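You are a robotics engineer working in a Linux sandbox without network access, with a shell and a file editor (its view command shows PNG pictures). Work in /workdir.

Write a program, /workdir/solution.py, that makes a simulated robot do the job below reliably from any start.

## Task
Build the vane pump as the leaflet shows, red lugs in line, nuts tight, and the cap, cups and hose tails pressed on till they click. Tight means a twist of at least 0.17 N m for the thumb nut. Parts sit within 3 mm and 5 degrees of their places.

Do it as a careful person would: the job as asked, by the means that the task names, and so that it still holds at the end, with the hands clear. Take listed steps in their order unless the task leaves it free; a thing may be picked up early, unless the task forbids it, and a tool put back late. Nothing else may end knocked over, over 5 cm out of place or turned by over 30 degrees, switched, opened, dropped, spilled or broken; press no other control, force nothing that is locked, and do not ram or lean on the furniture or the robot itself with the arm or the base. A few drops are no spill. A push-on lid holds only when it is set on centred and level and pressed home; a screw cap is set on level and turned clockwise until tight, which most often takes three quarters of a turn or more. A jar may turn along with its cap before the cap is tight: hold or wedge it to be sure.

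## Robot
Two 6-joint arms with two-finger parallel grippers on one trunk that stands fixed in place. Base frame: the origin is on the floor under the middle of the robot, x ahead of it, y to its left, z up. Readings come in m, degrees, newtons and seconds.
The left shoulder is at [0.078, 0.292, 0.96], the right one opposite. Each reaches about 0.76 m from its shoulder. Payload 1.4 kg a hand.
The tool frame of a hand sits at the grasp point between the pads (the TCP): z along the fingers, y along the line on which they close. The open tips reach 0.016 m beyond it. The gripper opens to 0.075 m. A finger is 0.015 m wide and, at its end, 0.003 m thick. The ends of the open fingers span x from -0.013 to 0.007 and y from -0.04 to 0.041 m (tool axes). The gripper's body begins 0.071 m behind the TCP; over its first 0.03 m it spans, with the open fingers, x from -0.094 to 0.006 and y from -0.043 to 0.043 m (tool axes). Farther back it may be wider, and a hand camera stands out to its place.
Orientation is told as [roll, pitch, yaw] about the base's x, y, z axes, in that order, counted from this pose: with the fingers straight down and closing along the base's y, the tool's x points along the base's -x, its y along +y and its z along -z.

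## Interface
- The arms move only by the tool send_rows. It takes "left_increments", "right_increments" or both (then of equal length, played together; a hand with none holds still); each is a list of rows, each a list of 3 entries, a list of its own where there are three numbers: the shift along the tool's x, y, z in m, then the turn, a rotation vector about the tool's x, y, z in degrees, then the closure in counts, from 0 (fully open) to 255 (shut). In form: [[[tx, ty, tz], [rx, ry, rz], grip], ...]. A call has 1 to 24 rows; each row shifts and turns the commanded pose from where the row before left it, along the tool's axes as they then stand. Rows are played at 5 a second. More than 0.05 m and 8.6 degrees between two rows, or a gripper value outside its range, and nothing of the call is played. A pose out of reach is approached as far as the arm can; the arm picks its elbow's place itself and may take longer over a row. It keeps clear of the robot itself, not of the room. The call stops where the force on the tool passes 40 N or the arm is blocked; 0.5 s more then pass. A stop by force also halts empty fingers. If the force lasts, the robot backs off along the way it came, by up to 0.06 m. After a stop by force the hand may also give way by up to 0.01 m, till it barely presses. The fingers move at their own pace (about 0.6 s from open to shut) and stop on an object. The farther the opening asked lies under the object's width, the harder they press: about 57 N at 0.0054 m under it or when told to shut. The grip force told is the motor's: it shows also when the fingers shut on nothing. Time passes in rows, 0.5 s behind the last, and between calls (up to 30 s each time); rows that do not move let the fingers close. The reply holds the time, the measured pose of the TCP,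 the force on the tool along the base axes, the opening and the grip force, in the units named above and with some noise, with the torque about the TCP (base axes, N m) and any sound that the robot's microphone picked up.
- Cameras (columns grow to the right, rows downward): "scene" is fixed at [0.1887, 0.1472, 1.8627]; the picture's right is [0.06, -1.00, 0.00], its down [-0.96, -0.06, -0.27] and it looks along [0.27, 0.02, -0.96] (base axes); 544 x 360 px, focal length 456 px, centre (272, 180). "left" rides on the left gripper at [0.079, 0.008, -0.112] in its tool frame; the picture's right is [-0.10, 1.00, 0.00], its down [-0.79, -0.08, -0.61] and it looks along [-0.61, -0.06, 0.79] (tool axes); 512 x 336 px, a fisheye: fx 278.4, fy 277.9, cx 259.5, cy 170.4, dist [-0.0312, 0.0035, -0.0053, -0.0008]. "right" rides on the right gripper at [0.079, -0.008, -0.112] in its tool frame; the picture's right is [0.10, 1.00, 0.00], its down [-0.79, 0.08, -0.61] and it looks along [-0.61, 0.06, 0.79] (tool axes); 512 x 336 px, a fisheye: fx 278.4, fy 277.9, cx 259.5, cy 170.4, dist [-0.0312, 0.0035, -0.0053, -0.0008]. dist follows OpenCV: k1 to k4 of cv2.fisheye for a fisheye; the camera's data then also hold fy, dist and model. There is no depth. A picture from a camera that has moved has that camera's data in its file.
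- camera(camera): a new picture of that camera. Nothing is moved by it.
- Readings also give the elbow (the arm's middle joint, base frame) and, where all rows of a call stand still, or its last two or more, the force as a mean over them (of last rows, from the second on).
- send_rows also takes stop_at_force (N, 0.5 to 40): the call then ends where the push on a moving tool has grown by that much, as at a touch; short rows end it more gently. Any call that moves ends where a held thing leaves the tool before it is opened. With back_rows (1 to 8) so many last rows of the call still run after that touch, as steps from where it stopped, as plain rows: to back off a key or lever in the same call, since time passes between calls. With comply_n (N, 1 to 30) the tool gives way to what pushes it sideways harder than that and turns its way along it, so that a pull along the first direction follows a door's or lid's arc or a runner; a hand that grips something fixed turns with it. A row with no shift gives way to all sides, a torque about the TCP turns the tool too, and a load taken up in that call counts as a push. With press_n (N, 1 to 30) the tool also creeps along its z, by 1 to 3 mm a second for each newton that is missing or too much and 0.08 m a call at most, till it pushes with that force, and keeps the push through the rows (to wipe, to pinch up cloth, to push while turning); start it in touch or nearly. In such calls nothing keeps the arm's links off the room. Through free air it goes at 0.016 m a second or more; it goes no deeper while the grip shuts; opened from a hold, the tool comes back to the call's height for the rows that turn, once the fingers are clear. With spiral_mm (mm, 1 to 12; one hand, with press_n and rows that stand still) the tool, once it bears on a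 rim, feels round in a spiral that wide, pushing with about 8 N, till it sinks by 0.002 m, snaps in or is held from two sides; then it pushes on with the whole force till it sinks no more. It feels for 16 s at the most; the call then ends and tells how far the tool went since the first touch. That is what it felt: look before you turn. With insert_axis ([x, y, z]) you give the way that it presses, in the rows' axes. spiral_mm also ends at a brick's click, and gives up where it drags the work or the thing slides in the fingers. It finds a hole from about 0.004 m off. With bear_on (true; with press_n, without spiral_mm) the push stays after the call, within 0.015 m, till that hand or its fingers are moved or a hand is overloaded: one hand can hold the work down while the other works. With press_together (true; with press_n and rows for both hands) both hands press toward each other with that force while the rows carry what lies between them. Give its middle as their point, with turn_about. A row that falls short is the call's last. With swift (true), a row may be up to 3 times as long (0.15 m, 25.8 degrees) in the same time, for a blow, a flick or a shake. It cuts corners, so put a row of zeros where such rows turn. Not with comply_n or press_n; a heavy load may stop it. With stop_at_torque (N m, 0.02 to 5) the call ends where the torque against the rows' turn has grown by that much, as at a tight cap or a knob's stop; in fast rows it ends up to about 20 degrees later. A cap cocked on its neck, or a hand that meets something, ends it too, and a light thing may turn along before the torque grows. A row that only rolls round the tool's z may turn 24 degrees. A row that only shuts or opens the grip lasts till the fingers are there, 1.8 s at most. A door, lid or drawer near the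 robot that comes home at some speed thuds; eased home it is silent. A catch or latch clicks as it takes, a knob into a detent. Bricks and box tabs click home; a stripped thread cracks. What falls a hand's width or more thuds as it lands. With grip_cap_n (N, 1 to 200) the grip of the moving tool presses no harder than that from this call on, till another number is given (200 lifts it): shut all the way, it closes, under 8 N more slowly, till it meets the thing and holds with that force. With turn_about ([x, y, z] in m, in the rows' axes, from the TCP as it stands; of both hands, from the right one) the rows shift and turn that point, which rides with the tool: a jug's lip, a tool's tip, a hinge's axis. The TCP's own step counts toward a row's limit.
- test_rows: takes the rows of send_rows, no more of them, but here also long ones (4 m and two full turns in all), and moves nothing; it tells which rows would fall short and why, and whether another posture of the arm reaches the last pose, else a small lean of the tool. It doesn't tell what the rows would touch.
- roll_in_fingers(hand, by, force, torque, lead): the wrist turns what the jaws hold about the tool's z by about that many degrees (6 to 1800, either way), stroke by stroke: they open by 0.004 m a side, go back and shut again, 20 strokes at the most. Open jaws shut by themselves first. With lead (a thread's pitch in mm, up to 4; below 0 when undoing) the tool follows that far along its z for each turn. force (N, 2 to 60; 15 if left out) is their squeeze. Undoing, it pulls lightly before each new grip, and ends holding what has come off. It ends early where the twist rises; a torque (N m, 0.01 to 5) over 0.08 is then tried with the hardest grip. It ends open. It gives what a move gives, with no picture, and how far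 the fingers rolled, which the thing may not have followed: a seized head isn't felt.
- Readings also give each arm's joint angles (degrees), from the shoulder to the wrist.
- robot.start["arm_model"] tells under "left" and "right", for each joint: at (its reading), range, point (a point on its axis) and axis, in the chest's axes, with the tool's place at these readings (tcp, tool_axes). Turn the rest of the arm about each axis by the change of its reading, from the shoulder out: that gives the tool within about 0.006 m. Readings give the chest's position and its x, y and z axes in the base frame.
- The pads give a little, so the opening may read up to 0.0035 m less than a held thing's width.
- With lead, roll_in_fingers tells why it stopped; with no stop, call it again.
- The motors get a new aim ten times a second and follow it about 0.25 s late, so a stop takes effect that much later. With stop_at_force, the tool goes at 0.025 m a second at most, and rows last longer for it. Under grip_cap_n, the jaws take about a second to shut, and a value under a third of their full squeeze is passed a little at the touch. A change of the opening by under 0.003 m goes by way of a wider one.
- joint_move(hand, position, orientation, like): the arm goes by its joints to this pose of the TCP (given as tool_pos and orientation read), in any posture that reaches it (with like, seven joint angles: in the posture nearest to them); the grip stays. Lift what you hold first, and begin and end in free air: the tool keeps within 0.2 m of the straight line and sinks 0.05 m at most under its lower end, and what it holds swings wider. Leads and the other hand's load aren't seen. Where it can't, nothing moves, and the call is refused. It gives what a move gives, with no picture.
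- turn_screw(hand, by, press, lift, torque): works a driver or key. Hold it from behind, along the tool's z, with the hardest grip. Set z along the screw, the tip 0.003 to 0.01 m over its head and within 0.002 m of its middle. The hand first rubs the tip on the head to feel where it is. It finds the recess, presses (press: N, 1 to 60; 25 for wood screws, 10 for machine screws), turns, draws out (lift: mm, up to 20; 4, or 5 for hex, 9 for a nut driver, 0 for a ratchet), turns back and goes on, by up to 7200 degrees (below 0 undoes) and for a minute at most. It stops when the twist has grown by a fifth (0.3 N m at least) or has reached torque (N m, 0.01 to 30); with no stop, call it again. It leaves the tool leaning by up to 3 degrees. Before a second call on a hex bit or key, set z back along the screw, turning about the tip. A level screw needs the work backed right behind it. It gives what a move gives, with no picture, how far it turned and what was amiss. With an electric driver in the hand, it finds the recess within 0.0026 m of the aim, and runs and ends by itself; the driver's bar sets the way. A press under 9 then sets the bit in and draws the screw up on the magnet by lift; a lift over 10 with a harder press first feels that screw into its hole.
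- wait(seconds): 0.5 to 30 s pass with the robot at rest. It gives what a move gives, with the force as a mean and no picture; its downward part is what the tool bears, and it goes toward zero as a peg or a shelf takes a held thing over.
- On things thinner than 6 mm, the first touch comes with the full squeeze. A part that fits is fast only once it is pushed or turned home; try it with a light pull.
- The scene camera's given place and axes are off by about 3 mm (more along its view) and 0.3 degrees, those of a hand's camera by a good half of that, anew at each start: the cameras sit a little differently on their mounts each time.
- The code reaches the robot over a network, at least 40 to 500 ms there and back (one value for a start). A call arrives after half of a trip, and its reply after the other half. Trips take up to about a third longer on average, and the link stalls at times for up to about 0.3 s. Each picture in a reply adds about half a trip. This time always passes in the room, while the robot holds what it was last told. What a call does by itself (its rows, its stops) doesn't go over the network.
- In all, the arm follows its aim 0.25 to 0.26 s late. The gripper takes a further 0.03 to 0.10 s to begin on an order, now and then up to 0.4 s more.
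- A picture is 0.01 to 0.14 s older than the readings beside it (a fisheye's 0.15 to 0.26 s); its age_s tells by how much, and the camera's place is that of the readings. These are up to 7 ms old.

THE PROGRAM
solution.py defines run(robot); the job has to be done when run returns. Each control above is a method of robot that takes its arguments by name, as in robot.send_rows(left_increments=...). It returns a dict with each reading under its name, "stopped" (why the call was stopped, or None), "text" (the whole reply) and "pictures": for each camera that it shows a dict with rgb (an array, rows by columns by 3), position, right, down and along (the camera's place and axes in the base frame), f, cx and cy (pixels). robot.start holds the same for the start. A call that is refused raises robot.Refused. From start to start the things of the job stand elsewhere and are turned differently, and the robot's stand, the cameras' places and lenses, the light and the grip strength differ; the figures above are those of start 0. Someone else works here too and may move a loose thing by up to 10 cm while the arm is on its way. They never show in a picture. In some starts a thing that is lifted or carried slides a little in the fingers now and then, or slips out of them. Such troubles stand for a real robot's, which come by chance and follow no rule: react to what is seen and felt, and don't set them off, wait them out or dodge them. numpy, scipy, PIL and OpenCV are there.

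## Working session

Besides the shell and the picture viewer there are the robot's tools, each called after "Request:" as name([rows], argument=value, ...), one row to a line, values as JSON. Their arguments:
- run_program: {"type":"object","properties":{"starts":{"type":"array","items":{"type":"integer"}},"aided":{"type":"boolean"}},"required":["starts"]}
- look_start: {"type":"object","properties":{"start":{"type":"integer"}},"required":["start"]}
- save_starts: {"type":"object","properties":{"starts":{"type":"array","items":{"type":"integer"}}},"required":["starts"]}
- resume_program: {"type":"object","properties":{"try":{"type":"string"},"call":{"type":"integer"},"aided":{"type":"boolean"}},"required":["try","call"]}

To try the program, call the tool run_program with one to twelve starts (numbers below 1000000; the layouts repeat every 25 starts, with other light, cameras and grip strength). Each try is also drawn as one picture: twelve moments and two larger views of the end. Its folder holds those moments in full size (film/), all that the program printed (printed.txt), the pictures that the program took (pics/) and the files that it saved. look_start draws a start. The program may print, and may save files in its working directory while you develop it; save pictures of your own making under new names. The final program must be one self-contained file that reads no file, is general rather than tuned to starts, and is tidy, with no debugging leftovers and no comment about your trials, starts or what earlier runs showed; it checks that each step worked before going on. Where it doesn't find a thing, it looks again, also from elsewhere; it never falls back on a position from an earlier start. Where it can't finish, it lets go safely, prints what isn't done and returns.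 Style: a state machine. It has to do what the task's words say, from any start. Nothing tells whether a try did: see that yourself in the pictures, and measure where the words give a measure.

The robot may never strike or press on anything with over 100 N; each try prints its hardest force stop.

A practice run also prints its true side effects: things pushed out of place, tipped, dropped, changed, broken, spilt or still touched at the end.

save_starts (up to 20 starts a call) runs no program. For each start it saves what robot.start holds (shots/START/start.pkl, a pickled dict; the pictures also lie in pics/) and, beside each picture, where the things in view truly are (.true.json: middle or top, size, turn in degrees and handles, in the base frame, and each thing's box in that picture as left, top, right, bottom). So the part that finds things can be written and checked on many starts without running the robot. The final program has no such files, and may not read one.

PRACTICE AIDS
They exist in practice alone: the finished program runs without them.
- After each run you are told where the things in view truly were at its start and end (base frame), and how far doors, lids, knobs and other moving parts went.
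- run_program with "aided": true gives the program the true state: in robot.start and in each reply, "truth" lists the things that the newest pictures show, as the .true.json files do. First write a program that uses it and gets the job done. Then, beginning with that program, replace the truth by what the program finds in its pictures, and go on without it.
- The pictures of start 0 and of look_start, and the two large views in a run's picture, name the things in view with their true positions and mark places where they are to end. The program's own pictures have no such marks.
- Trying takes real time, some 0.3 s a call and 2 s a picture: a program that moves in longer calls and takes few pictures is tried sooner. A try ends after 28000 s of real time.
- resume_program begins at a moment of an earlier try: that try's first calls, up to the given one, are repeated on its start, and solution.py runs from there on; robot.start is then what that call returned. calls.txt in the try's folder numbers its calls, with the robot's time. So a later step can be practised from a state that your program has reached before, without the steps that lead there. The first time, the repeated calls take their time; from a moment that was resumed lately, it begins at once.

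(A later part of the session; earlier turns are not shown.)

```bash
cd /workdir && cat src/30_parts.py src/35_seats.py src/40_cal.py src/45_find.py
```

```text
# ---------------------------------------------------------------- the pump and its parts, in mm

DECK, HOUSING, BOLT_CIRCLE, SHAFT_X, WING = 17.4, 51.2, 41.5, -3.5, 88.0
PORT_X, POST_X, POST_SEAT, POST_TOP, STUD_TOP, SHAFT_TOP = -37.5, 14.5, 29.5, 52.0, 98.4, 105.4
STUDS = [flat(a)[:2] * BOLT_CIRCLE for a in (0, 120, 240)]
DOWELS = [flat(a)[:2] * BOLT_CIRCLE for a in (60, -60)]
LUG = rectangle(-55.7, -49.5, -5.8, 5.8)


def at(x, y, z, yaw=0.0):
    return pose(np.array([x, y, z]) * MM, turn("z", yaw))


def base_shape():
    shape = Shape(2.5).prism(rectangle(-65.4, 58.2, -114.8, 114.8), 0, DECK, 0, 0, 0)
    for z in (0, DECK):
        for a, b in (((-65.4, -104), (-65.4, 104)), ((58.2, -104), (58.2, 104)),
                     ((-56, 114.8), (48, 114.8)), ((-56, -114.8), (48, -114.8))):
            shape.line((*a, z), (*b, z))
    shape.cylinder(0, 0, 52, DECK, HOUSING, side=0).prism(rectangle(-55.5, -51.5, -5.8, 5.8), DECK, 50.2)
    for y in (WING, -WING):
        shape.circle(PORT_X, y, 5.1, DECK, dark=1).outline(rectangle(-62.5, -50, y - 13.1, y + 13.1), DECK)
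        shape.cylinder(POST_X, y, 19.9, DECK, 23.4, side=0).cylinder(POST_X, y, 13.6, 23.4, POST_SEAT, side=0)
        shape.cylinder(POST_X, y, 3.75, POST_SEAT, POST_TOP, foot=0)
    for hole in DOWELS:
        shape.circle(*hole, 3.9, HOUSING, dark=1)
    for stud in STUDS:
        shape.cylinder(*stud, 2.85, HOUSING, STUD_TOP, foot=0)
    shape.prism(rectangle(SHAFT_X - 5.3, SHAFT_X + 5.3, -5.3, 5.3), HOUSING, 78.2)
    return shape.cylinder(SHAFT_X, 0, 4.9, 78.2, SHAFT_TOP, foot=0)


def lathe(steps, upper_bore=0.0, lower_bore=0.0):
    shape = Shape(1.5)
    for r, z0, z1 in steps:
        shape.cylinder(0, 0, r, z0, z1)
    for bore, z in ((upper_bore, steps[-1][2] - 0.01), (lower_bore, 0.01)):
        if bore:
            shape.circle(0, 0, bore, z, dark=1)
    return shape


def tube(inner, outer, z0, z1):
    return Shape().cylinder(0, 0, outer, z0, z1, bore=(0, 0, inner))


def rotor_shape():
    shape = Shape(2).cylinder(0, 0, 28.5, 0, 30).outline(rectangle(-5.6, 5.6, -5.6, 5.6), 30, dark=1)
    for R in (turn("z", a) for a in range(0, 360, 90)):
        shape.line(R @ [11.1, -2.8, 30], R @ [11.1, 2.8, 30], 1, R[:, 0])
        for sign in (1, -1):
            shape.line(R @ [11.1, 2.8 * sign, 30], R @ [28, 2.8 * sign, 30], 1, -sign * R[:, 1])
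    return shape


def ring_shape():
    shape = Shape(2.5).cylinder(0, 0, 50, 0, 30, bore=(0, 0, 33)).circle(0, 0, 33, 30).circle(0, 0, 33, 0, 0.5)
    for holes, r in ((STUDS, 3.4), (DOWELS, 4.4)):
        for hole in holes:
            shape.circle(*hole, r, 30, dark=1)
    return shape.prism(LUG, 0, 29.3)


def plate_shape():
    shape = Shape(2.5).cylinder(0, 0, 50, 0, 8).cylinder(SHAFT_X, 0, 18.6, 8, 19.7).circle(SHAFT_X, 0, 15.7, 19.7)
    for hole in STUDS:
        shape.circle(*hole, 3.2, 8, dark=1)
    return shape.prism(LUG, 0, 7.3)


BASE = base_shape()


# Each paint spans two hues (bluer, greener and brighter than the wood), give or take some blueness.
PAINTS = {"wood": ((0.03, 0.0, 0.35), (-0.12, 0.01, -0.7), 0.12), "steel": ((0.48, -0.04, 0.7), (0.36, -0.03, -0.1), 0.11),
          "iron": ((0.53, -0.04, -0.4), (0.25, -0.02, -1.2), 0.12), "black": ((0.46, -0.04, -0.5), (0.2, -0.02, -1.7), 0.14),
          "felt": ((0.28, 0.0, 0.55), (0.26, 0.0, 0.2), 0.055), "brass": ((-0.3, 0.2, 0.5), (-0.9, 0.3, -0.7), 0.18),
          "orange": ((-0.75, 0.2, 0.25), (-1.1, 0.3, -0.5), 0.12), "blue": ((0.9, -0.14, -0.4), (1.3, -0.17, -0.8), 0.2),
          "red": ((-0.4, -0.33, -0.45), (-0.75, -0.38, -1.1), 0.2), "seal": ((-0.1, -0.13, -0.1), (-0.4, -0.2, -0.5), 0.12)}


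def paint_share(hues, paint):
    """For each of these hues, how likely it is to be this paint rather than wood or something else."""
    def likelihood(lit, shaded, leeway):
        scale = np.float32([1 / leeway, 16, 4])
        span, away = (np.float32(shaded) - np.float32(lit)) * scale, (hues - np.float32(lit)) * scale
        away -= np.clip(away @ span / (span @ span), 0, 1)[..., None] * span
        return np.exp(-0.5 * np.einsum("...i,...i", away, away))

    own = likelihood(*PAINTS[paint])
    return own / (own + 0.1 + (0 if paint == "wood" else likelihood(*PAINTS["wood"])))


PAD = np.array([-1.0, 0.0, 7.0]) * MM


class Kind:
    """A sort of part.

    A grip is a point between the pads, the fingers' heading and the width there.
    marks pairs paints with the shapes that bear them; the first is the one to look for."""

    def __init__(self, name, shape, marks, grips, period=0, flips=False, tumbles=True, weight=0.3):
        self.name, self.shape, self.period, self.flips, self.weight = name, shape, period, flips, weight
        self.paint, marks = marks[0][0], [(paint, region or shape) for paint, region in marks]
        self.squeeze = 35.0 if weight < 1 else 55.0
        self.points = np.concatenate(list(shape.pieces()))
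        self.height, self.radius = self.points[:, 2].max(), np.hypot(*self.points[:, :2].T).max()
        self.middle = UP * self.height / 2
        over = pose(UP * self.height, turn("y", 180))
        turns = [pose(R=turn("z", a)) for a in range(0, 360, period or 15)]
        self.symmetries = np.array(turns + [over @ T for T in turns if flips])
        self.rests = [np.eye(4)] + [over] * (tumbles and not flips)
        if tumbles:
            centre = next(marks[0][1].pieces())[:, 2].mean()
            self.rests.append(pose([0, centre, self.points[:, 1].max()], turn("x", 90)))
        self.skins = [[(paint, region.upper_side(rest)) for paint, region in marks] for rest in self.rests]
        leans = range(-170, 181, 10) if tumbles else range(-30, 61, 10)
        self.grasps = np.array([pose(np.array(point) * MM, hand_axes(yaw, lean)) @ pose(-PAD)
                                for point, yaw, _ in grips for lean in leans])
        self.widths = np.repeat([width for _, _, width in grips], len(leans))


def round_kind(name, shape, mark, station, width, **options):
    return Kind(name, shape, [mark], [((0, 0, station), 0, width)], **options)


DOWEL = round_kind("dowel pin", lathe([(3.9, 0, 28)]), ("steel", None), 23, 7.8, flips=True)
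NUT = round_kind("thumb nut", lathe([(5.9, 0, 12.2), (11, 12.2, 24)], 3.1, 3.1), ("brass", tube(3, 11, 12.2, 24)), 19, 22)
FILTER = round_kind("felt filter", lathe([(11, 0, 26)], 4.4, 4.4), ("felt", tube(4.4, 11, 0, 26)), 20, 22, flips=True)
CAP = round_kind("bearing cap", lathe([(22.5, 0, 22), (11, 22, 35)], 0, 19), ("black", None), 32, 22)
CUP = round_kind("filter cup", lathe([(17.5, 0, 41)], 0, 14), ("orange", None), 30, 35)
BLUE_TAIL, RED_TAIL = (round_kind(colour + " hose tail", lathe([(4.8, 0, 12), (10, 12, 26), (4.4, 26, 43)], 2.6, 2.6),
                                  (colour, tube(4.4, 10, 12, 26)), 26, 20) for colour in ("blue", "red"))
BEARING = round_kind("ball bearing", lathe([(15, 0, 8.6)], 5.1).circle(0, 0, 12.3, 8.6).circle(0, 0, 7.75, 8.6),
                     ("seal", tube(7.4, 12.6, 0, 8.6)), 9, 30, tumbles=False)
VANE = Kind("carbon vane", Shape(1.5).prism(rectangle(-8.4, 8.4, -2.4, 2.4), 0, 29), [("black", None)],
            [((x, 0, 25), 0, 4.8) for x in (0, -4, 4)] + [((0, 0, 25), 90, 16.8)], 180, flips=True)
ROTOR = Kind("slotted rotor", rotor_shape(), [("iron", tube(8, 28.5, 0, 30))],
             [((0, 0, 23), yaw, 57) for yaw in range(0, 90, 15)], 90, tumbles=False, weight=4.7)
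RING = Kind("cylinder ring", ring_shape(), [("steel", tube(33, 50, 0, 30)), ("red", Shape().prism(LUG, 20, 29.3))],
            [((*flat(a)[:2] * BOLT_CIRCLE, 22), a + side, 17) for a in range(0, 360, 15) if abs(a - 180) > 15
             for side in (90, -90)], 360, tumbles=False, weight=3.5)
PLATE = Kind("end plate", plate_shape(), [("steel", tube(8, 50, 0, 8)), ("red", Shape().prism(LUG, 0, 7.3))],
             [((SHAFT_X, 0, 17), yaw, 37.2) for yaw in range(0, 360, 15)], 360, tumbles=False, weight=1.8)


class Stand:
    """A wooden block that holds parts ready in its sockets."""

    TOP = 17

    def __init__(self, width, length, sockets, holes=(), pegs=()):
        self.shape = Shape(2.5).prism(rectangle(-width / 2, width / 2, -length / 2, length / 2), 0, self.TOP)
        self.half, self.sockets = np.array([width, length]) / 2 * MM, sockets
        for x, y, r in holes:
            self.shape.circle(x, y, r, self.TOP, 2.0, dark=1)
            self.sockets += [(kind, at(x, y, 4.5)) for kind in (DOWEL, BLUE_TAIL, RED_TAIL)]
        for peg in pegs:
            self.shape.cylinder(*peg, 2.4, self.TOP, 27, 0, 0, 0)


HOLDER = Stand(36, 135.4, [(VANE, at(0, y, 8)) for y in (-48, -16, 16, 48)])
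RACK = Stand(83.6, 196, [], [(22, 78, 4.4), (22, 34, 4.4), (22, -18, 5.1), (22, -70, 5.1)], [(-22, 70), (-22, 14), (-22, -42)])


# ---------------------------------------------------------------- the steps of the leaflet

class Seat:
    """A part's place on the pump and the way into it.

    On its way down the part has to find an opening at each of the heights in mouths; a peg goes into a hole, any
    other part over a post. It enters tilted about a pivot, with one of the headings in lows as its lowest side, and
    may be wiggled about the upright by twist degrees. Where the fingers cannot follow, it glides the last drop mm."""

    def __init__(self, kind, place, mouths, tilt, drop, peg=False, hold=None, twist=0, pivots=None, lows=None):
        self.kind, self.place, self.tilt, self.drop, self.peg, self.hold = kind, place, tilt, drop, peg, hold
        self.mouths = [mouth - place[2, 3] / MM for mouth in mouths]
        self.twist, self.pivots, self.lows = twist, pivots or [place[:2, 3] / MM], lows


LID = HOUSING + 30
SEATS = [
    *(Seat(DOWEL, at(*hole, 40), [HOUSING], 8, 6, peg=True) for hole in DOWELS),
    Seat(ROTOR, at(SHAFT_X, 0, HOUSING), [SHAFT_TOP], 6, 12, twist=5),
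    Seat(RING, at(0, 0, HOUSING), [STUD_TOP], 6, 18, twist=3, pivots=STUDS, lows=[0, 120, 240]),
    *(Seat(VANE, at(SHAFT_X, 0, HOUSING, a) @ at(19.8, 0, 0), [LID], 8, 18, peg=True, twist=2, lows=[a + 125, a - 125])
      for a in (0, 90, 180, 270)),
    Seat(PLATE, at(0, 0, LID), [SHAFT_TOP], 5, 5, twist=3, pivots=[(SHAFT_X, 0)]),
    *(Seat(NUT, at(*stud, LID + 8), [STUD_TOP], 8, 5, hold="thread") for stud in STUDS),
    Seat(BEARING, at(SHAFT_X, 0, LID + 10.7), [SHAFT_TOP], 6, 11),
    Seat(CAP, at(SHAFT_X, 0, LID + 8), [LID + 19.7], 6, 0, hold="click"),
    *(Seat(FILTER, at(POST_X, y, POST_SEAT), [POST_TOP], 8, 8) for y in (WING, -WING)),
    *(Seat(CUP, at(POST_X, y, 23.4), [POST_SEAT + 26, POST_SEAT], 5, 0, hold="click") for y in (WING, -WING)),
    Seat(BLUE_TAIL, at(PORT_X, WING, 5.4), [DECK], 8, 0, peg=True, hold="click"),
    Seat(RED_TAIL, at(PORT_X, -WING, 5.4), [DECK], 8, 0, peg=True, hold="click"),
]


# ---------------------------------------------------------------- learning where the hands truly are

class Calibration:
    """Finds the pump's place and both arms' misreadings from the hand cameras' views of the pump."""

    SIZES = np.r_[FLAW_SIZES, 0.1, 0.1, 0.1, 0.3, 0.3, 0.4]
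    EACH = len(SIZES)

    def __init__(self, arms, pump):
        self.arms, self.views = arms, []
        self.prior = np.r_[np.tile(np.r_[USUAL_FLAWS, np.zeros(6)], 2), pump[:2, 3] / MM, heading(pump[:, 0])]
        self.firmness = np.diag(np.r_[self.SIZES, self.SIZES, 50, 50, 10] ** -2.0)
        self.values, self.covariance = self.prior.copy(), np.linalg.inv(self.firmness)

    def pump_of(self, values):
        return pose([values[-3] * MM, values[-2] * MM, TABLE], turn("z", values[-1]))

    @property
    def pump(self):
        return self.pump_of(self.values)

    def share_of(self, arm, values):
        """An arm's flaws and its camera's place."""
        own = values[self.EACH * self.arms.index(arm):][:self.EACH]
        return own[:-6], twisted(arm.first_mount, own[-6:], arm.first_mount[:3, 3])

    def seen_pump(self, arm, q, values):
        """The pump's pose in the camera's axes."""
        flaws, mount = self.share_of(arm, values)
        return inverse(flawed_pose(arm.side, q, flaws) @ mount) @ self.pump_of(values)

    def linearised(self, arm, reading):
        q, first = joint_angles(arm.side, reading), self.EACH * self.arms.index(arm)
        here, rates = self.seen_pump(arm, q, self.values), np.zeros((6, len(self.values)))
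        for i in [*range(first, first + self.EACH), -3, -2, -1]:
            moved = self.seen_pump(arm, q, self.values + 0.01 * np.eye(len(self.values))[i])
            rates[:, i] = twist_between(here, moved, np.zeros(3)) / 0.01
        return here, rates

    def doubt(self, picture):
        """Covariance of the pump's pose about the camera, as this picture will show it."""
        rates, axes = self.linearised(picture.arm, picture.reading)[1], np.kron(np.eye(2), picture.eye[:3, :3])
        return axes @ rates @ self.covariance @ rates.T @ axes.T + spread([0.25] * 3, [1.0] * 3)

    def add(self, picture, fit):
        axes = np.kron(np.eye(2), picture.eye[:3, :3])
        noise = axes.T @ np.linalg.inv(fit.information) @ axes * 4 + spread([0.07] * 3, [0.3] * 3)
        self.views.append({"arm": picture.arm, "reading": picture.reading, "weight": np.linalg.inv(noise),
                           "seen": inverse(picture.eye) @ fit.pose, "at": self.values + 99})
        for _ in range(3):
            self.solve()
        for arm in self.arms:
            arm.errors, arm.mount = self.share_of(arm, self.values)

    def learn(self, picture, shape, blockers=()):
        """Fits the pump's shape to a picture and takes that in; None where it is not seen well."""
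        picture.arm.place(picture)
        if share_shown(picture, shape, self.pump) < 0.3:
            return None
        fit = locate(picture, shape, self.pump, self.doubt(picture), blockers)
        if fit.support < 0.6:
            return None
        self.add(picture, fit)
        return fit

    def solve(self):
        firmness, pull = self.firmness.copy(), self.firmness @ (self.prior - self.values)
        for view in self.views:
            if np.abs(view["at"] - self.values).max() > 2:
                here, view["rates"] = self.linearised(view["arm"], view["reading"])
                view["at"], view["miss"] = self.values, twist_between(here, view["seen"], np.zeros(3))
                view.setdefault("fresh", True)
            miss = view["miss"] - view["rates"] @ (self.values - view["at"])
            trust = 1.0 if view["fresh"] else 1 / (1 + miss @ view["weight"] @ miss / 25)
            view["fresh"] = False
            firmness += trust * view["rates"].T @ view["weight"] @ view["rates"]
            pull += trust * view["rates"].T @ view["weight"] @ miss
        self.covariance = np.linalg.inv(firmness)
        self.values = self.values + self.covariance @ pull


def locate(picture, shape, expected, doubt, blockers=()):
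    """The best fit of a large shape whose pose about the camera is in doubt by this covariance."""
    eye = picture.eye[:3, 3]
    loose = math.sqrt(np.diag(doubt)[:3].max()) + math.sqrt(np.diag(doubt)[3:].max()) / 4
    starts = [(1.0, expected)]
    if loose > 0.8:
        turns = (0,) if loose < 1.5 else (-5, -2.5, 0, 2.5, 5)
        starts = [found for a in turns for found in best_shifts(
            picture, shape, turned_about(expected, turn("z", a), expected[:3, 3]), min(50, int(15 * loose)), blockers,
            blur=1.5)]
    starts = sorted(starts, key=lambda found: -found[0])[:3]
    fits = [Fit(picture, shape, expected, doubt * 4, eye, start, blockers, 6) for _, start in starts]
    return Fit(picture, shape, expected, doubt * 16, eye, max(fits, key=lambda fit: fit.support).pose, blockers)


# ---------------------------------------------------------------- finding the pump

CELL = 2.5 * MM
BENCH = np.float32(np.mgrid[0.14:0.92:CELL, -0.66:0.74:CELL, TABLE:1].transpose(1, 2, 3, 0)[:, :, 0])


def cells_around(reach):
    """The offsets, in mm, of the bench's cells up to so many mm from one of them."""
    count = math.ceil(reach * MM / CELL)
    return np.moveaxis(np.mgrid[-count:count + 1, -count:count + 1], 0, -1) * CELL / MM


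def on_bench(picture, image, z=TABLE):
    """An image laid on the bench's grid, and where the picture shows that grid."""
    pixels = picture.project(BENCH + UP * (z - TABLE))
    return read(image, pixels), picture.shows(pixels)


def learn_wood(arm, pictures):
    """Takes the bench's colour in this arm's camera as the measure of all other colours."""
    within_reach = np.linalg.norm(BENCH[..., :2] - [0.5, 0], axis=-1) < 0.4
    own = [picture for picture in pictures if picture.arm is arm]
    colours = np.concatenate([rgb[shown & within_reach] for rgb, shown in (on_bench(p, p.rgb) for p in own)])
    arm.wood = arm.wood + own[0].hues_of(np.median(colours, 0))
    for picture in own:
        arm.place(picture)


def pump_guesses(pictures):
    """Poses at which the pump's blue base may lie, the likeliest first."""
    blue, seen = np.zeros(BENCH.shape[:2], np.float32), np.ones(BENCH.shape[:2], np.float32)
    for picture in pictures:
        colours, shown = on_bench(picture, picture.rgb, TABLE + DECK * MM)
        blue += shown * (np.abs(picture.hues_of(colours) - [0.76, 0, -0.2]) < [0.15, 0.1, 0.6]).all(-1)
        seen += shown
    guesses = []
    for yaw in range(-90, 90, 10):
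        local = np.abs(cells_around(160) @ turn("z", yaw)[:2, :2])
        deck = (local < [62, 115]).all(-1) * 2.0 - (local < [85, 138]).all(-1)
        score = cv2.filter2D(blue / seen, -1, deck)
        guesses.append((score.max(), yaw, BENCH[np.unravel_index(score.argmax(), score.shape)]))
    return [pose(middle, turn("z", yaw + half)) for _, yaw, middle in sorted(guesses, key=lambda g: -g[0])[:3]
            for half in (0, 180)]


def share_shown(picture, shape, T):
    return picture.shows(picture.project(carry(T, shape.samples(UP)[0]))).mean()


def find_pump(arms, pictures):
    """A calibration from all these pictures, or None where they do not show the pump."""
    shape, tried = BASE, []
    for rank, guess in itertools.product(range(3), pump_guesses(pictures)):
        picture = sorted(pictures, key=lambda p: -share_shown(p, shape, guess) ** 2 / math.dist(p.eye[:3, 3], guess[:3, 3]))[rank]
        tried.append((locate(picture, shape, guess, spread([3] * 3, [15] * 3)), picture))
        if tried[-1][0].support > 0.72:
            break
    fit, first = max(tried, key=lambda entry: entry[0].support)
    if fit.support < 0.55:
        return None
    calibration = Calibration(arms, fit.pose)
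    calibration.add(first, fit)
    near = [p for p in pictures if p is not first and math.dist(p.eye[:3, 3], fit.pose[:3, 3]) < 0.48]
    near.sort(key=lambda p: math.dist(p.eye[:3, 3], fit.pose[:3, 3]) / max(share_shown(p, shape, fit.pose), 0.01))
    for _ in range(2):
        near = [picture for picture in near if not calibration.learn(picture, shape)]
    return calibration
```

```bash
cd /workdir && cat src/47_things.py src/50_plan.py
```

```text
# ---------------------------------------------------------------- finding the parts

class Thing:
    """A loose part where it was seen last, and how well it was seen."""

    def __init__(self, kind, T, score=0.0):
        self.kind, self.pose, self.score = kind, T, score

    @property
    def middle(self):
        return carry(self.pose, self.kind.middle)

    @property
    def rest(self):
        """Which of its kind's ways to rest it is nearest to."""
        return int(np.argmax([rest[2, :3] @ self.pose[2, :3] for rest in self.kind.rests]))

    @property
    def solid(self):
        return self.kind.shape, self.pose

    def overlaps(self, other):
        return math.dist(self.middle[:2], other.middle[:2]) < 0.8 * (self.kind.radius + other.kind.radius) + 3 * MM

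    def spread(self, slide, yaw):
        """Covariance of its pose as it rests, about its middle."""
        turns = self.kind.period or abs(self.pose[2, 2]) < 0.5
        return spread([0.3, 0.3, yaw if turns else 0.01], [slide, slide, min(slide, 1.5)])

    def settled(self, T):
        """The same part, level, where this pose puts it."""
        yaw = math.degrees(to_rotvec(T[:3, :3] @ self.pose[:3, :3].T)[2])
        turned = turned_about(self.pose, turn("z", yaw), self.middle)
        return Thing(self.kind, shifted(turned, carry(T, self.kind.middle) - self.middle), self.score)


def paint_at(picture, pixels, paint):
    return float(paint_share(picture.hues_of(read(picture.rgb, pixels[None])), paint).mean()) if len(pixels) else 0.0


def paint_match(picture, thing, blockers=()):
    """How well the part's upper side shows its colours; None where it is mostly hidden."""
    matches, eye = [], picture.eye[:3, 3]
    for paint, skin in thing.kind.skins[thing.rest]:
        points = carry(thing.pose, skin)
        shown = picture.shows(picture.project(points)) & ~thing.kind.shape.hides(skin, carry(inverse(thing.pose), eye), -MM)
        for shape, T in blockers:
            shown &= ~shape.hides(carry(inverse(T), points), carry(inverse(T), eye))
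        if shown.mean() > 0.3:
            matches.append(paint_at(picture, picture.project(points[shown]), paint))
        elif not matches:
            return None
    return matches[0] * (0.7 + 0.3 * matches[-1])


def paint_beyond(picture, thing):
    """How much of what lies just outside the part's outline has its colour too."""
    hull = cv2.convexHull(np.float32(picture.project(carry(thing.pose, thing.kind.points))))[:, 0]
    ahead = np.roll(hull, -1, 0) - hull
    weights = np.cumsum(np.linalg.norm(ahead, axis=1))
    sides = np.searchsorted(weights, (np.arange(32) + 0.5) / 32 * weights[-1])
    pixels = hull[sides] + ahead[sides] / 2 + 3 * unit(ahead[sides])[:, ::-1] * [1, -1]
    return paint_at(picture, pixels[picture.shows(pixels)], thing.kind.paint)


def near(solids, point, reach=0.2):
    return [(shape, T) for shape, T in solids if math.dist(T[:2, 3], point[:2]) < reach]


def glimpse(picture, thing, slide, yaw, blockers=()):
    """Looks for a part within some mm and degrees of its expected pose: the part as seen and the fit."""
    shape, middle = thing.kind.shape, thing.middle
    reach = round(2 * slide * MM * picture.focal[0] / math.dist(picture.eye[:3, 3], middle))
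    starts = [T for _, T in best_shifts(picture, shape, thing.pose, reach, blockers, 2)] if reach > 3 else [None]
    found = []
    for start in starts:
        fit = Fit(picture, shape, thing.pose, thing.spread(slide, yaw), middle, start, blockers)
        seen = thing.settled(fit.pose)
        seen.score = fit.support * (paint_match(picture, seen, blockers) or 0.0) ** 0.5
        found.append((seen, fit))
    return max(found, key=lambda entry: entry[0].score - 0.02 * entry[1].surprise)


def peaks_of(score, apart, least, count):
    """The cells of a map's highest peaks."""
    size = 2 * round(apart * MM / CELL) + 1
    cells = np.argwhere((score >= cv2.dilate(score, np.ones((size, size)))) & (score > least))
    return [tuple(cell) for cell in cells[np.argsort(-score[tuple(cells.T)])][:count]]


class Overview:
    """What several pictures together show at each of some heights over the bench."""

    HEIGHTS = np.array([8, 17, 27, 37])

    def __init__(self, pictures, tall=()):
        self.pictures = pictures
        self.paints = np.zeros((len(self.HEIGHTS), *BENCH.shape[:2], len(PAINTS)), np.float32)
        self.edges = np.zeros((*BENCH.shape[:2], 2), np.float32)
        self.weights = np.zeros(self.paints.shape[:3], np.float32)
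        for picture in map(copy.copy, pictures):
            hues = picture.hues_of(cv2.GaussianBlur(picture.rgb, (0, 0), 0.7))
            shares = np.stack([paint_share(hues, paint) for paint in PAINTS], -1)
            for shape, T in tall:
                for piece in shape.pieces():
                    picture.hide(carry(T, piece), 1)
            for k, height in enumerate(self.HEIGHTS):
                points = BENCH + np.float32(UP * height * MM)
                pixels = cv2.resize(np.float32(picture.project(cv2.resize(points, None, fx=0.25, fy=0.25))), BENCH.shape[1::-1])
                weight = picture.shows(pixels) * np.float32(0.01 / ((points - picture.eye[:3, 3]) ** 2).sum(-1) ** 2)
                self.paints[k] += cv2.remap(shares, pixels, None, cv2.INTER_LINEAR) * weight[..., None]
                self.weights[k] += weight
                if height == Stand.TOP:
                    self.edges += edge_field(read(picture.tones, pixels), 0.05) * cv2.erode(weight, None)[..., None]
        self.paints /= self.weights[..., None] + 1e-4
        self.edges /= self.weights[list(self.HEIGHTS).index(Stand.TOP), ..., None] + 1e-4
        self.bare = self.plane("wood", 0) > 0.55

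    def views_of(self, point, count):
        """The nearest pictures that show this point."""
        showing = [picture for picture in self.pictures if picture.shows(picture.project(point))]
        return sorted(showing, key=lambda picture: math.dist(picture.eye[:3, 3], point))[:count]

    def plane(self, paint, height):
        return np.ascontiguousarray(self.paints[np.abs(self.HEIGHTS - height / MM).argmin(), ..., list(PAINTS).index(paint)])

    def stand(self, stand):
        """The pose of a wooden block, found by its upper edges and what it holds, or None."""
        points, runs, _, weights = (np.concatenate(column) for column in zip(*stand.shape.edges))
        top, guesses = np.abs(points[:, 2] - stand.TOP * MM) < 1e-6, []
        offsets = cells_around(np.linalg.norm(points, axis=1).max() / MM + 3)
        wood = cv2.blur(self.plane("wood", stand.TOP * MM), (25, 25))
        held = [(self.plane(kind.paint, T[2, 3] + 0.7 * kind.height), T[:3, 3]) for kind, T in stand.sockets]
        for R in (turn("z", yaw) for yaw in range(0, 180, 4)):
            kernel = np.zeros(offsets.shape, np.float32)
            cells = np.round((points[top] @ R.T)[:, :2] / CELL).astype(int) + len(offsets) // 2
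            angles = 2 * np.arctan2(*(runs[top] @ R.T).T[1::-1])
            np.add.at(kernel, tuple(cells.T), np.stack([np.cos(angles), -np.sin(angles)], 1) * weights[top, None])
            score = sum(cv2.filter2D(self.edges[..., k], -1, kernel[..., k]) for k in (0, 1)) / weights[top].sum()
            for plane, place in held:
                score += np.roll(plane, -np.round((R @ place)[:2] / CELL).astype(int), (0, 1)) / len(held) / 2
            guesses += [(score[cell] * wood[cell], pose(BENCH[cell], R)) for cell in peaks_of(score * wood, 20, 0.1, 2)]
        found = []
        for (_, T), half in itertools.product(sorted(guesses, key=lambda guess: -guess[0])[:5], (0, 180)):
            fits = [Fit(picture, stand.shape, T @ at(0, 0, 0, half), spread([0.3, 0.3, 3], [3, 3, 1.5]))
                    for picture in self.views_of(T[:3, 3], 3)]
            found.append((np.mean([fit.support for fit in fits]), max(fits, key=lambda fit: fit.support * fit.seen).pose))
        support, T = max(found, key=lambda entry: entry[0], default=(0, None))
        return pose([*T[:2, 3], TABLE], turn("z", heading(T[:, 0]))) if support > 0.45 else None

    def guesses(self, kind, stands, where, count):
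        """Where a part of this kind may rest, by its colour: for each place, the part in its different turns."""
        floor = np.zeros(BENCH.shape[:2])
        for stand, T in stands:
            floor[(np.abs(carry(inverse(T), BENCH)[..., :2]) < stand.half).all(-1)] = stand.TOP * MM
            yield from ([Thing(kind, T @ place, 0.08)] for each, place in stand.sockets
                        if each is kind and where[cell_of((T @ place)[:3, 3])])
        distance = np.linalg.norm(cells_around(kind.radius / MM + 20), axis=-1)
        for rest, ((_, skin), *_) in zip(kind.rests, kind.skins):
            skin = carry(rest, skin)
            radii = np.hypot(*skin[:, :2].T) / MM
            inside = (distance <= min(radii.max(), kind.radius / MM) + 0.5) & (distance >= radii.min() - 2)
            outside = np.abs(distance - radii.max() - 9) < 4
            score = sum((floor == level) * cv2.filter2D(self.plane(kind.paint, skin[:, 2].mean() + level), -1,
                                                        inside / inside.sum() - outside / outside.sum())
                        for level in np.unique(floor)) * where
            period = kind.period or (1 if rest[2, 2] ** 2 > 0.5 else 180 if kind.flips else 360)
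            for cell in peaks_of(score, kind.radius / MM + 4, max(0.08, 0.4 * score.max()), count):
                yield [Thing(kind, pose(BENCH[cell] + UP * floor[cell], turn("z", yaw)) @ rest, 0.03 * rest[2, 2] ** 3)
                       for yaw in range(0, period, 12)]

    def judged(self, turns, blockers):
        """The best of these guesses at one part, refined and scored in the nearest pictures."""
        blockers, best = near(blockers, turns[0].middle), Thing(turns[0].kind, turns[0].pose)
        views = list(itertools.islice((picture for picture in self.views_of(best.middle, 8)
                                       if share_shown(picture, *best.solid) > 0.7
                                       and paint_match(picture, best, blockers) is not None), 3))
        if len(turns) > 1:
            turns.sort(key=lambda thing: -sum(best_shifts(picture, *thing.solid, 4)[0][0] * (paint_match(picture, thing) or 0)
                                              for picture in views[:2]))
        for guess in turns[:2] if views else ():
            seen = [glimpse(picture, guess, 3, 6, blockers)[0] for picture in views]
            scores = [each.score * (1 - paint_beyond(picture, each)) for picture, each in zip(views, seen)]
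            thing = seen[int(np.argmax(scores))]
            thing.score = float(np.mean(scores)) + guess.score
            best = max(best, thing, key=lambda each: each.score)
        return best

    def things(self, kinds, stands, solids, where, around):
        """Looks in these cells for one part of each kind listed, the large ones first, preferring those around a point."""
        found = []
        for kind in sorted(set(kinds), key=lambda kind: (-kind.radius, kind.name)):
            guesses = self.guesses(kind, stands, where & ~covered([thing.solid for thing in found], 2), 2 * kinds.count(kind) + 4)
            own, judged = [], [self.judged(turns, solids) for turns in guesses]
            for thing in judged:
                thing.score -= max(math.dist(thing.middle, around) - 0.38, 0)
            for thing in sorted(judged, key=lambda thing: -thing.score):
                if thing.score > 0.3 and not any(thing.overlaps(other) for other in own):
                    own.append(thing)
            found += own[:kinds.count(kind)]
            self.spare = getattr(self, "spare", []) + own[kinds.count(kind):]  # dbg
        return found


def cell_of(point):
    return tuple(np.clip(np.round((point - BENCH[0, 0])[:2] / CELL).astype(int), 0, np.array(BENCH.shape[:2]) - 1))


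def widened(cells, margin):
    return cv2.distanceTransform(np.uint8(~cells), cv2.DIST_L2, 3) <= margin * MM / CELL


def covered(solids, margin):
    """The bench's cells within some mm of these solids."""
    cells = np.zeros(BENCH.shape[:2], np.uint8)
    for shape, T in solids:
        for piece in shape.pieces():
            corners = (carry(T, piece) - BENCH[0, 0])[:, 1::-1] / CELL
            cv2.fillConvexPoly(cells, cv2.convexHull(np.round(corners * 8).astype(np.int32)), 1, shift=3)
    return widened(cells > 0, margin)


# ---------------------------------------------------------------- room for the hand

class Relief:
    """Heights over the bench on a millimetre grid, widened sideways by each of four margins."""

    MARGINS, CORNER, SIZE = (1, 3, 7, 14), np.array([0.0, -0.8, TABLE]), (1050, 1700)

    def __init__(self, solids, clutter):
        self.layers = np.zeros((len(self.MARGINS), *self.SIZE), np.uint8)
        pieces = [(carry(T, piece) - self.CORNER) / MM for shape, T in solids for piece in shape.pieces()]
        for piece in sorted(pieces, key=lambda piece: piece[:, 2].max()):
            hull = cv2.convexHull(np.round(piece[:, [1, 0]] * 8).astype(np.int32))
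            top = int(np.clip(round(piece[:, 2].max()), 0, 255))
            for layer, margin in zip(self.layers, self.MARGINS):
                cv2.fillConvexPoly(layer, hull, top, shift=3)
                cv2.polylines(layer, [hull], True, top, 2 * margin, shift=3)
        onto = np.c_[np.eye(2) * CELL, (BENCH[0, 0] - self.CORNER)[1::-1]] / MM
        for layer, margin in zip(self.layers, self.MARGINS):
            wide = cv2.dilate(clutter, np.ones((2 * round(margin * MM / CELL) + 1,) * 2))
            np.maximum(layer, cv2.warpAffine(wide, onto, self.SIZE[::-1], borderMode=cv2.BORDER_REPLICATE), out=layer)

    def depths(self, poses, points):
        """For each margin and pose, how many mm the deepest of these points lies under the relief."""
        R, offset = np.float32(poses[:, :3, :3]), np.float32((poses[:, :3, 3:] - self.CORNER[:, None]) / MM)
        x, y, z = np.moveaxis(R @ np.float32(points.T / MM) + offset, 1, 0)
        cells = (np.clip(x + 0.5, 0, self.SIZE[0] - 1).astype(np.int32) * self.SIZE[1]
                 + np.clip(y + 0.5, 0, self.SIZE[1] - 1).astype(np.int32))
        return np.array([(layer.ravel()[cells] - z).max(1) for layer in self.layers])


def box_points(xs, ys, zs, spacing):
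    axes = [np.linspace(a, b, math.ceil((b - a) / spacing) + 1) for a, b in (xs, ys, zs)]
    grid = np.stack(np.meshgrid(*axes), -1).reshape(-1, 3)
    return grid[((grid == grid.min(0)) | (grid == grid.max(0))).any(1)]


@functools.lru_cache(maxsize=None)
def hand_points(side, opening):
    """Points on the outside of the hand, in the tool's frame."""
    finger = [(x, y, 14.05 - 0.367 * x) for x in (-6.4, -2, 3, 7.5) for y in (0, 3)]
    for z in (*range(10, -30, -5), *range(-32, -70, -8)):
        back, thickness = -6.4 + 0.675 * (z - 16.4), np.interp(z, [-62, -50, -12, 12], [26, 23.5, 7.7, 3])
        finger += list(box_points((back, 8), (0, thickness), (z, z), 6 if z > -30 else 9))
    parts = [finger_points(finger, sign, opening) for sign in (1, -1)]
    parts += [box_points((-94, 8), (-46, 46), (-112, -68), 13), box_points((-86, 0), (-42, 42), (-205, -125), 21),
              box_points((63, 95), (-17, 17), (-132, -98), 12) + [0, 8 * SIGN[side], 0],
              box_points((16, 56), (-15, 15), (-130, -112), 15)]
    return np.concatenate(parts) * MM


def tool_costs(arm, relief, tools, openings, most_lift=0.0, lift_cost=0.0, rise=40):
    """How awkward each of these tool poses is, and by how many mm it must be raised to be clear."""
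    costs, lifts = np.full(len(tools), np.inf), np.zeros(len(tools))
    level = np.flatnonzero((np.abs(tools[:, 2, 1]) < 0.2) & (tools[:, 2, 2] < -0.4))
    q, above = arm.rough_joints(tools[level]), tools[level]
    above[:, 2, 3] += rise * MM
    high = arm.rough_joints(above)
    room, bend = np.minimum(joint_room(q), joint_room(high)), np.minimum(q, high)[:, 2] - LOWEST[2]
    lean = np.degrees(np.arctan2(-tools[level, 2, 0], -tools[level, 2, 2]))
    across = np.maximum(-SIGN[arm.side] * tools[level, 1, 3] - 0.05, 0) / 0.1
    strain = (((lean - 15) / 30) ** 2 + ((q[:, 4] - 90) / 45) ** 2 + (q[:, 5] / 110) ** 2 + across ** 2
              + np.maximum(1 - room / 15, 0) ** 2 * 2 + np.maximum(1 - bend / 35, 0) ** 2 * 2)
    openings = np.broadcast_to(openings, len(tools))[level]
    for opening in np.unique(openings):
        chosen = (openings == opening) & (room > 0)
        needs = np.maximum(relief.depths(tools[level[chosen]], hand_points(arm.side, opening)) + 1, 0)
        options = np.where(needs <= most_lift, needs * lift_cost + [[5], [2], [0.6], [0]], np.inf)
        costs[level[chosen]] = strain[chosen] + options.min(0)
        lifts[level[chosen]] = np.take_along_axis(needs, options.argmin(0)[None], 0)[0]
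    return costs, lifts


# ---------------------------------------------------------------- what is where

PLATFORM = Shape().prism(rectangle(0, 165, -800, 800), 0, 140), pose(UP * TABLE)


class Bench:
    """The pump as far as it is built, the loose parts, and all else on the bench."""

    def __init__(self, calibration, pictures):
        self.calibration, self.fitted, self.things, self.stands = calibration, [], [], []
        overview = Overview(pictures, self.pump_solids())
        self.stands = [(stand, T) for stand in (HOLDER, RACK) if (T := overview.stand(stand)) is not None]
        self.bare = overview.bare | covered(self.solids(), 10)
        self.top = ~widened(~widened(self.bare, 60), 57)
        self.find([seat.kind for seat in SEATS], overview)
        self.bare = (self.bare | covered(self.solids(), 25)) & self.top
        self.clutter = self.clutter_heights()

    def clutter_heights(self):
        """Whatever hides the wood may rise as a leaflet leans, or as a wall where no wood lies before it."""
        hidden = cv2.morphologyEx(np.uint8(~self.bare), cv2.MORPH_OPEN, np.ones((5, 5))) > 0
        rows = np.arange(len(hidden))[:, None]
        last_wood = np.maximum.accumulate(np.where(hidden, -1, rows))
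        heights = np.where(hidden & (last_wood >= 0), 20 + 1.43 * (rows - last_wood) * CELL / MM, 0)
        return np.uint8(np.minimum(np.where(hidden.mean(0) > 0.95, 255, heights), 255))

    @property
    def pump(self):
        return self.calibration.pump

    def pump_solids(self, pump=None):
        pump = self.pump if pump is None else pump
        return [(BASE, pump)] + [(seat.kind.shape, pump @ seat.place) for seat in self.fitted]

    def solids(self, but=None):
        return (self.pump_solids() + [(stand.shape, T) for stand, T in self.stands]
                + [thing.solid for thing in self.things if thing is not but])

    def relief(self, but=None):
        return Relief(self.solids(but) + [PLATFORM], self.clutter)

    def find(self, kinds, overview):
        """Adds such parts of these kinds as the overview shows away from all that is known."""
        known = covered(self.pump_solids()[:1] + [thing.solid for thing in self.things], 2)
        found = overview.things(kinds, self.stands, self.solids(), self.top & ~known, self.pump[:3, 3])
        self.things += found
        return found

    def spots(self, kind):
        """Free places at which a part can be set down."""
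        free = self.bare & ~covered(self.solids(), 0)
        room = cv2.distanceTransform(np.pad(np.uint8(free), 1), cv2.DIST_L2, 3)[1:-1, 1:-1] * CELL - kind.radius
        score = np.minimum(room, 0.06) - 0.05 * np.linalg.norm(BENCH[..., :2] - [0.38, 0], axis=-1)
        spots = []
        while len(spots) < 8 and (score := np.where(room > 0.03, score, -1)).max() > -1:
            spots.append(np.float64(BENCH[np.unravel_index(score.argmax(), score.shape)]))
            room[np.linalg.norm(BENCH - spots[-1], axis=-1) < 0.08] = 0
        return spots


# ---------------------------------------------------------------- choosing grasps

def opening_for(width, gap):
    return np.minimum(np.round(width + 2 * gap), 75)


class Holds:
    """For each grasp of a part at pose T, the cost of the best of its like poses, that pose and the hand's lift."""

    def __init__(self, arm, relief, kind, T, grasps, openings, *limits):
        like = T @ kind.symmetries
        found = tool_costs(arm, relief, (like[:, None] @ grasps).reshape(-1, 4, 4), np.tile(openings, len(like)), *limits)
        costs, lifts = (values.reshape(len(like), -1) for values in found)
        best, each = costs.argmin(0), np.arange(len(grasps))
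        self.costs, self.poses, self.lifts = costs[best, each], like[best], lifts[best, each]


class Route:
    """The easiest way of a part to its seat, if need be by setting it down and taking it anew."""

    EASY, REGRASP = 8.0, 4.0

    def __init__(self, arms, bench, seat):
        self.arms, self.bench, self.seat, self.kind, self.relief = arms, bench, seat, seat.kind, bench.relief()
        self.direct = np.array([self.at_seat(arm, self.kind.grasps, self.kind.widths).costs for arm in arms])

    def at_seat(self, arm, grasps, widths):
        return Holds(arm, self.relief, self.kind, self.bench.pump @ self.seat.place, grasps, opening_for(widths, 2.5),
                     self.seat.drop, 0.1, self.seat.mouths[0] + 20)

    def at_rest(self, arm, relief, T, gap):
        most_lift = 4.0 if T[2, 2] ** 2 > 0.5 else 7.5
        return Holds(arm, relief, self.kind, T, self.kind.grasps, opening_for(self.kind.widths, gap), most_lift, 0.5)

    def stops(self):
        """Poses in which the part can be set down, the costs from there on, and with them those of each grasp."""
        poses = [pose(spot, turn("z", yaw)) @ rest for spot in self.bench.spots(self.kind) for rest in self.kind.rests
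                 for yaw in range(0, self.kind.period or (1 if rest[2, 2] ** 2 > 0.5 else 360), 45)]
        costs = np.array([[self.at_rest(arm, self.relief, T, 9).costs for arm in self.arms] for T in poses])
        costs, onward = costs.reshape(-1, *self.direct.shape), self.direct
        for _ in range(3):
            values = (costs + onward).min((1, 2)) + self.REGRASP
            onward = np.minimum(self.direct, (costs + values[:, None, None]).min(0, initial=np.inf))
        return poses, values, onward

    def start(self):
        """The best part to fetch, with the arm, the tool's pose, the width gripped and the opening; or None."""
        picks = []
        for thing in (thing for thing in self.bench.things if thing.kind is self.kind):
            relief = self.bench.relief(thing)
            picks += [(thing, k, gap, self.at_rest(arm, relief, thing.pose, gap), extra)
                      for k, arm in enumerate(self.arms) for gap, extra in ((9, 0), (4, 1.5))]
        totals = np.array([holds.costs + extra + self.direct[k] for _, k, _, holds, extra in picks])
        if totals.min() > self.EASY:
            totals = np.array([holds.costs + extra + self.stops[2][k] for _, k, _, holds, extra in picks])
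        best, g = np.unravel_index(totals.argmin(), totals.shape)
        thing, k, gap, holds, _ = picks[best]
        self.note = (totals.min(), holds.costs[g], self.direct[k][g], holds.lifts[g])  # dbg
        if np.isinf(totals.min()):
            return None
        tool, width = shifted(holds.poses[g] @ self.kind.grasps[g], UP * holds.lifts[g] * MM), self.kind.widths[g]
        return thing, self.arms[k], tool, width, opening_for(width, gap)

    def destination(self, arm, grasp, width):
        """Where to take a part that is held like this: its pose, the hand's lift, and whether that is its seat."""
        grasps, widths = grasp[None], np.array([width])
        options = [(self.at_seat(arm, grasps, widths), 0.0)]
        if options[0][0].costs[0] > self.EASY:
            options += [(Holds(arm, self.relief, self.kind, T, grasps, opening_for(widths, 4), 1.5), value)
                        for T, value in zip(*self.stops[:2])]
        totals = [holds.costs[0] + min(value, 99) for holds, value in options]
        holds = options[np.argmin(totals)][0]
        self.note = np.min(totals), totals[0]  # dbg
        return None if np.isinf(min(totals)) else (holds.poses[0], holds.lifts[0], holds is options[0][0])
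```

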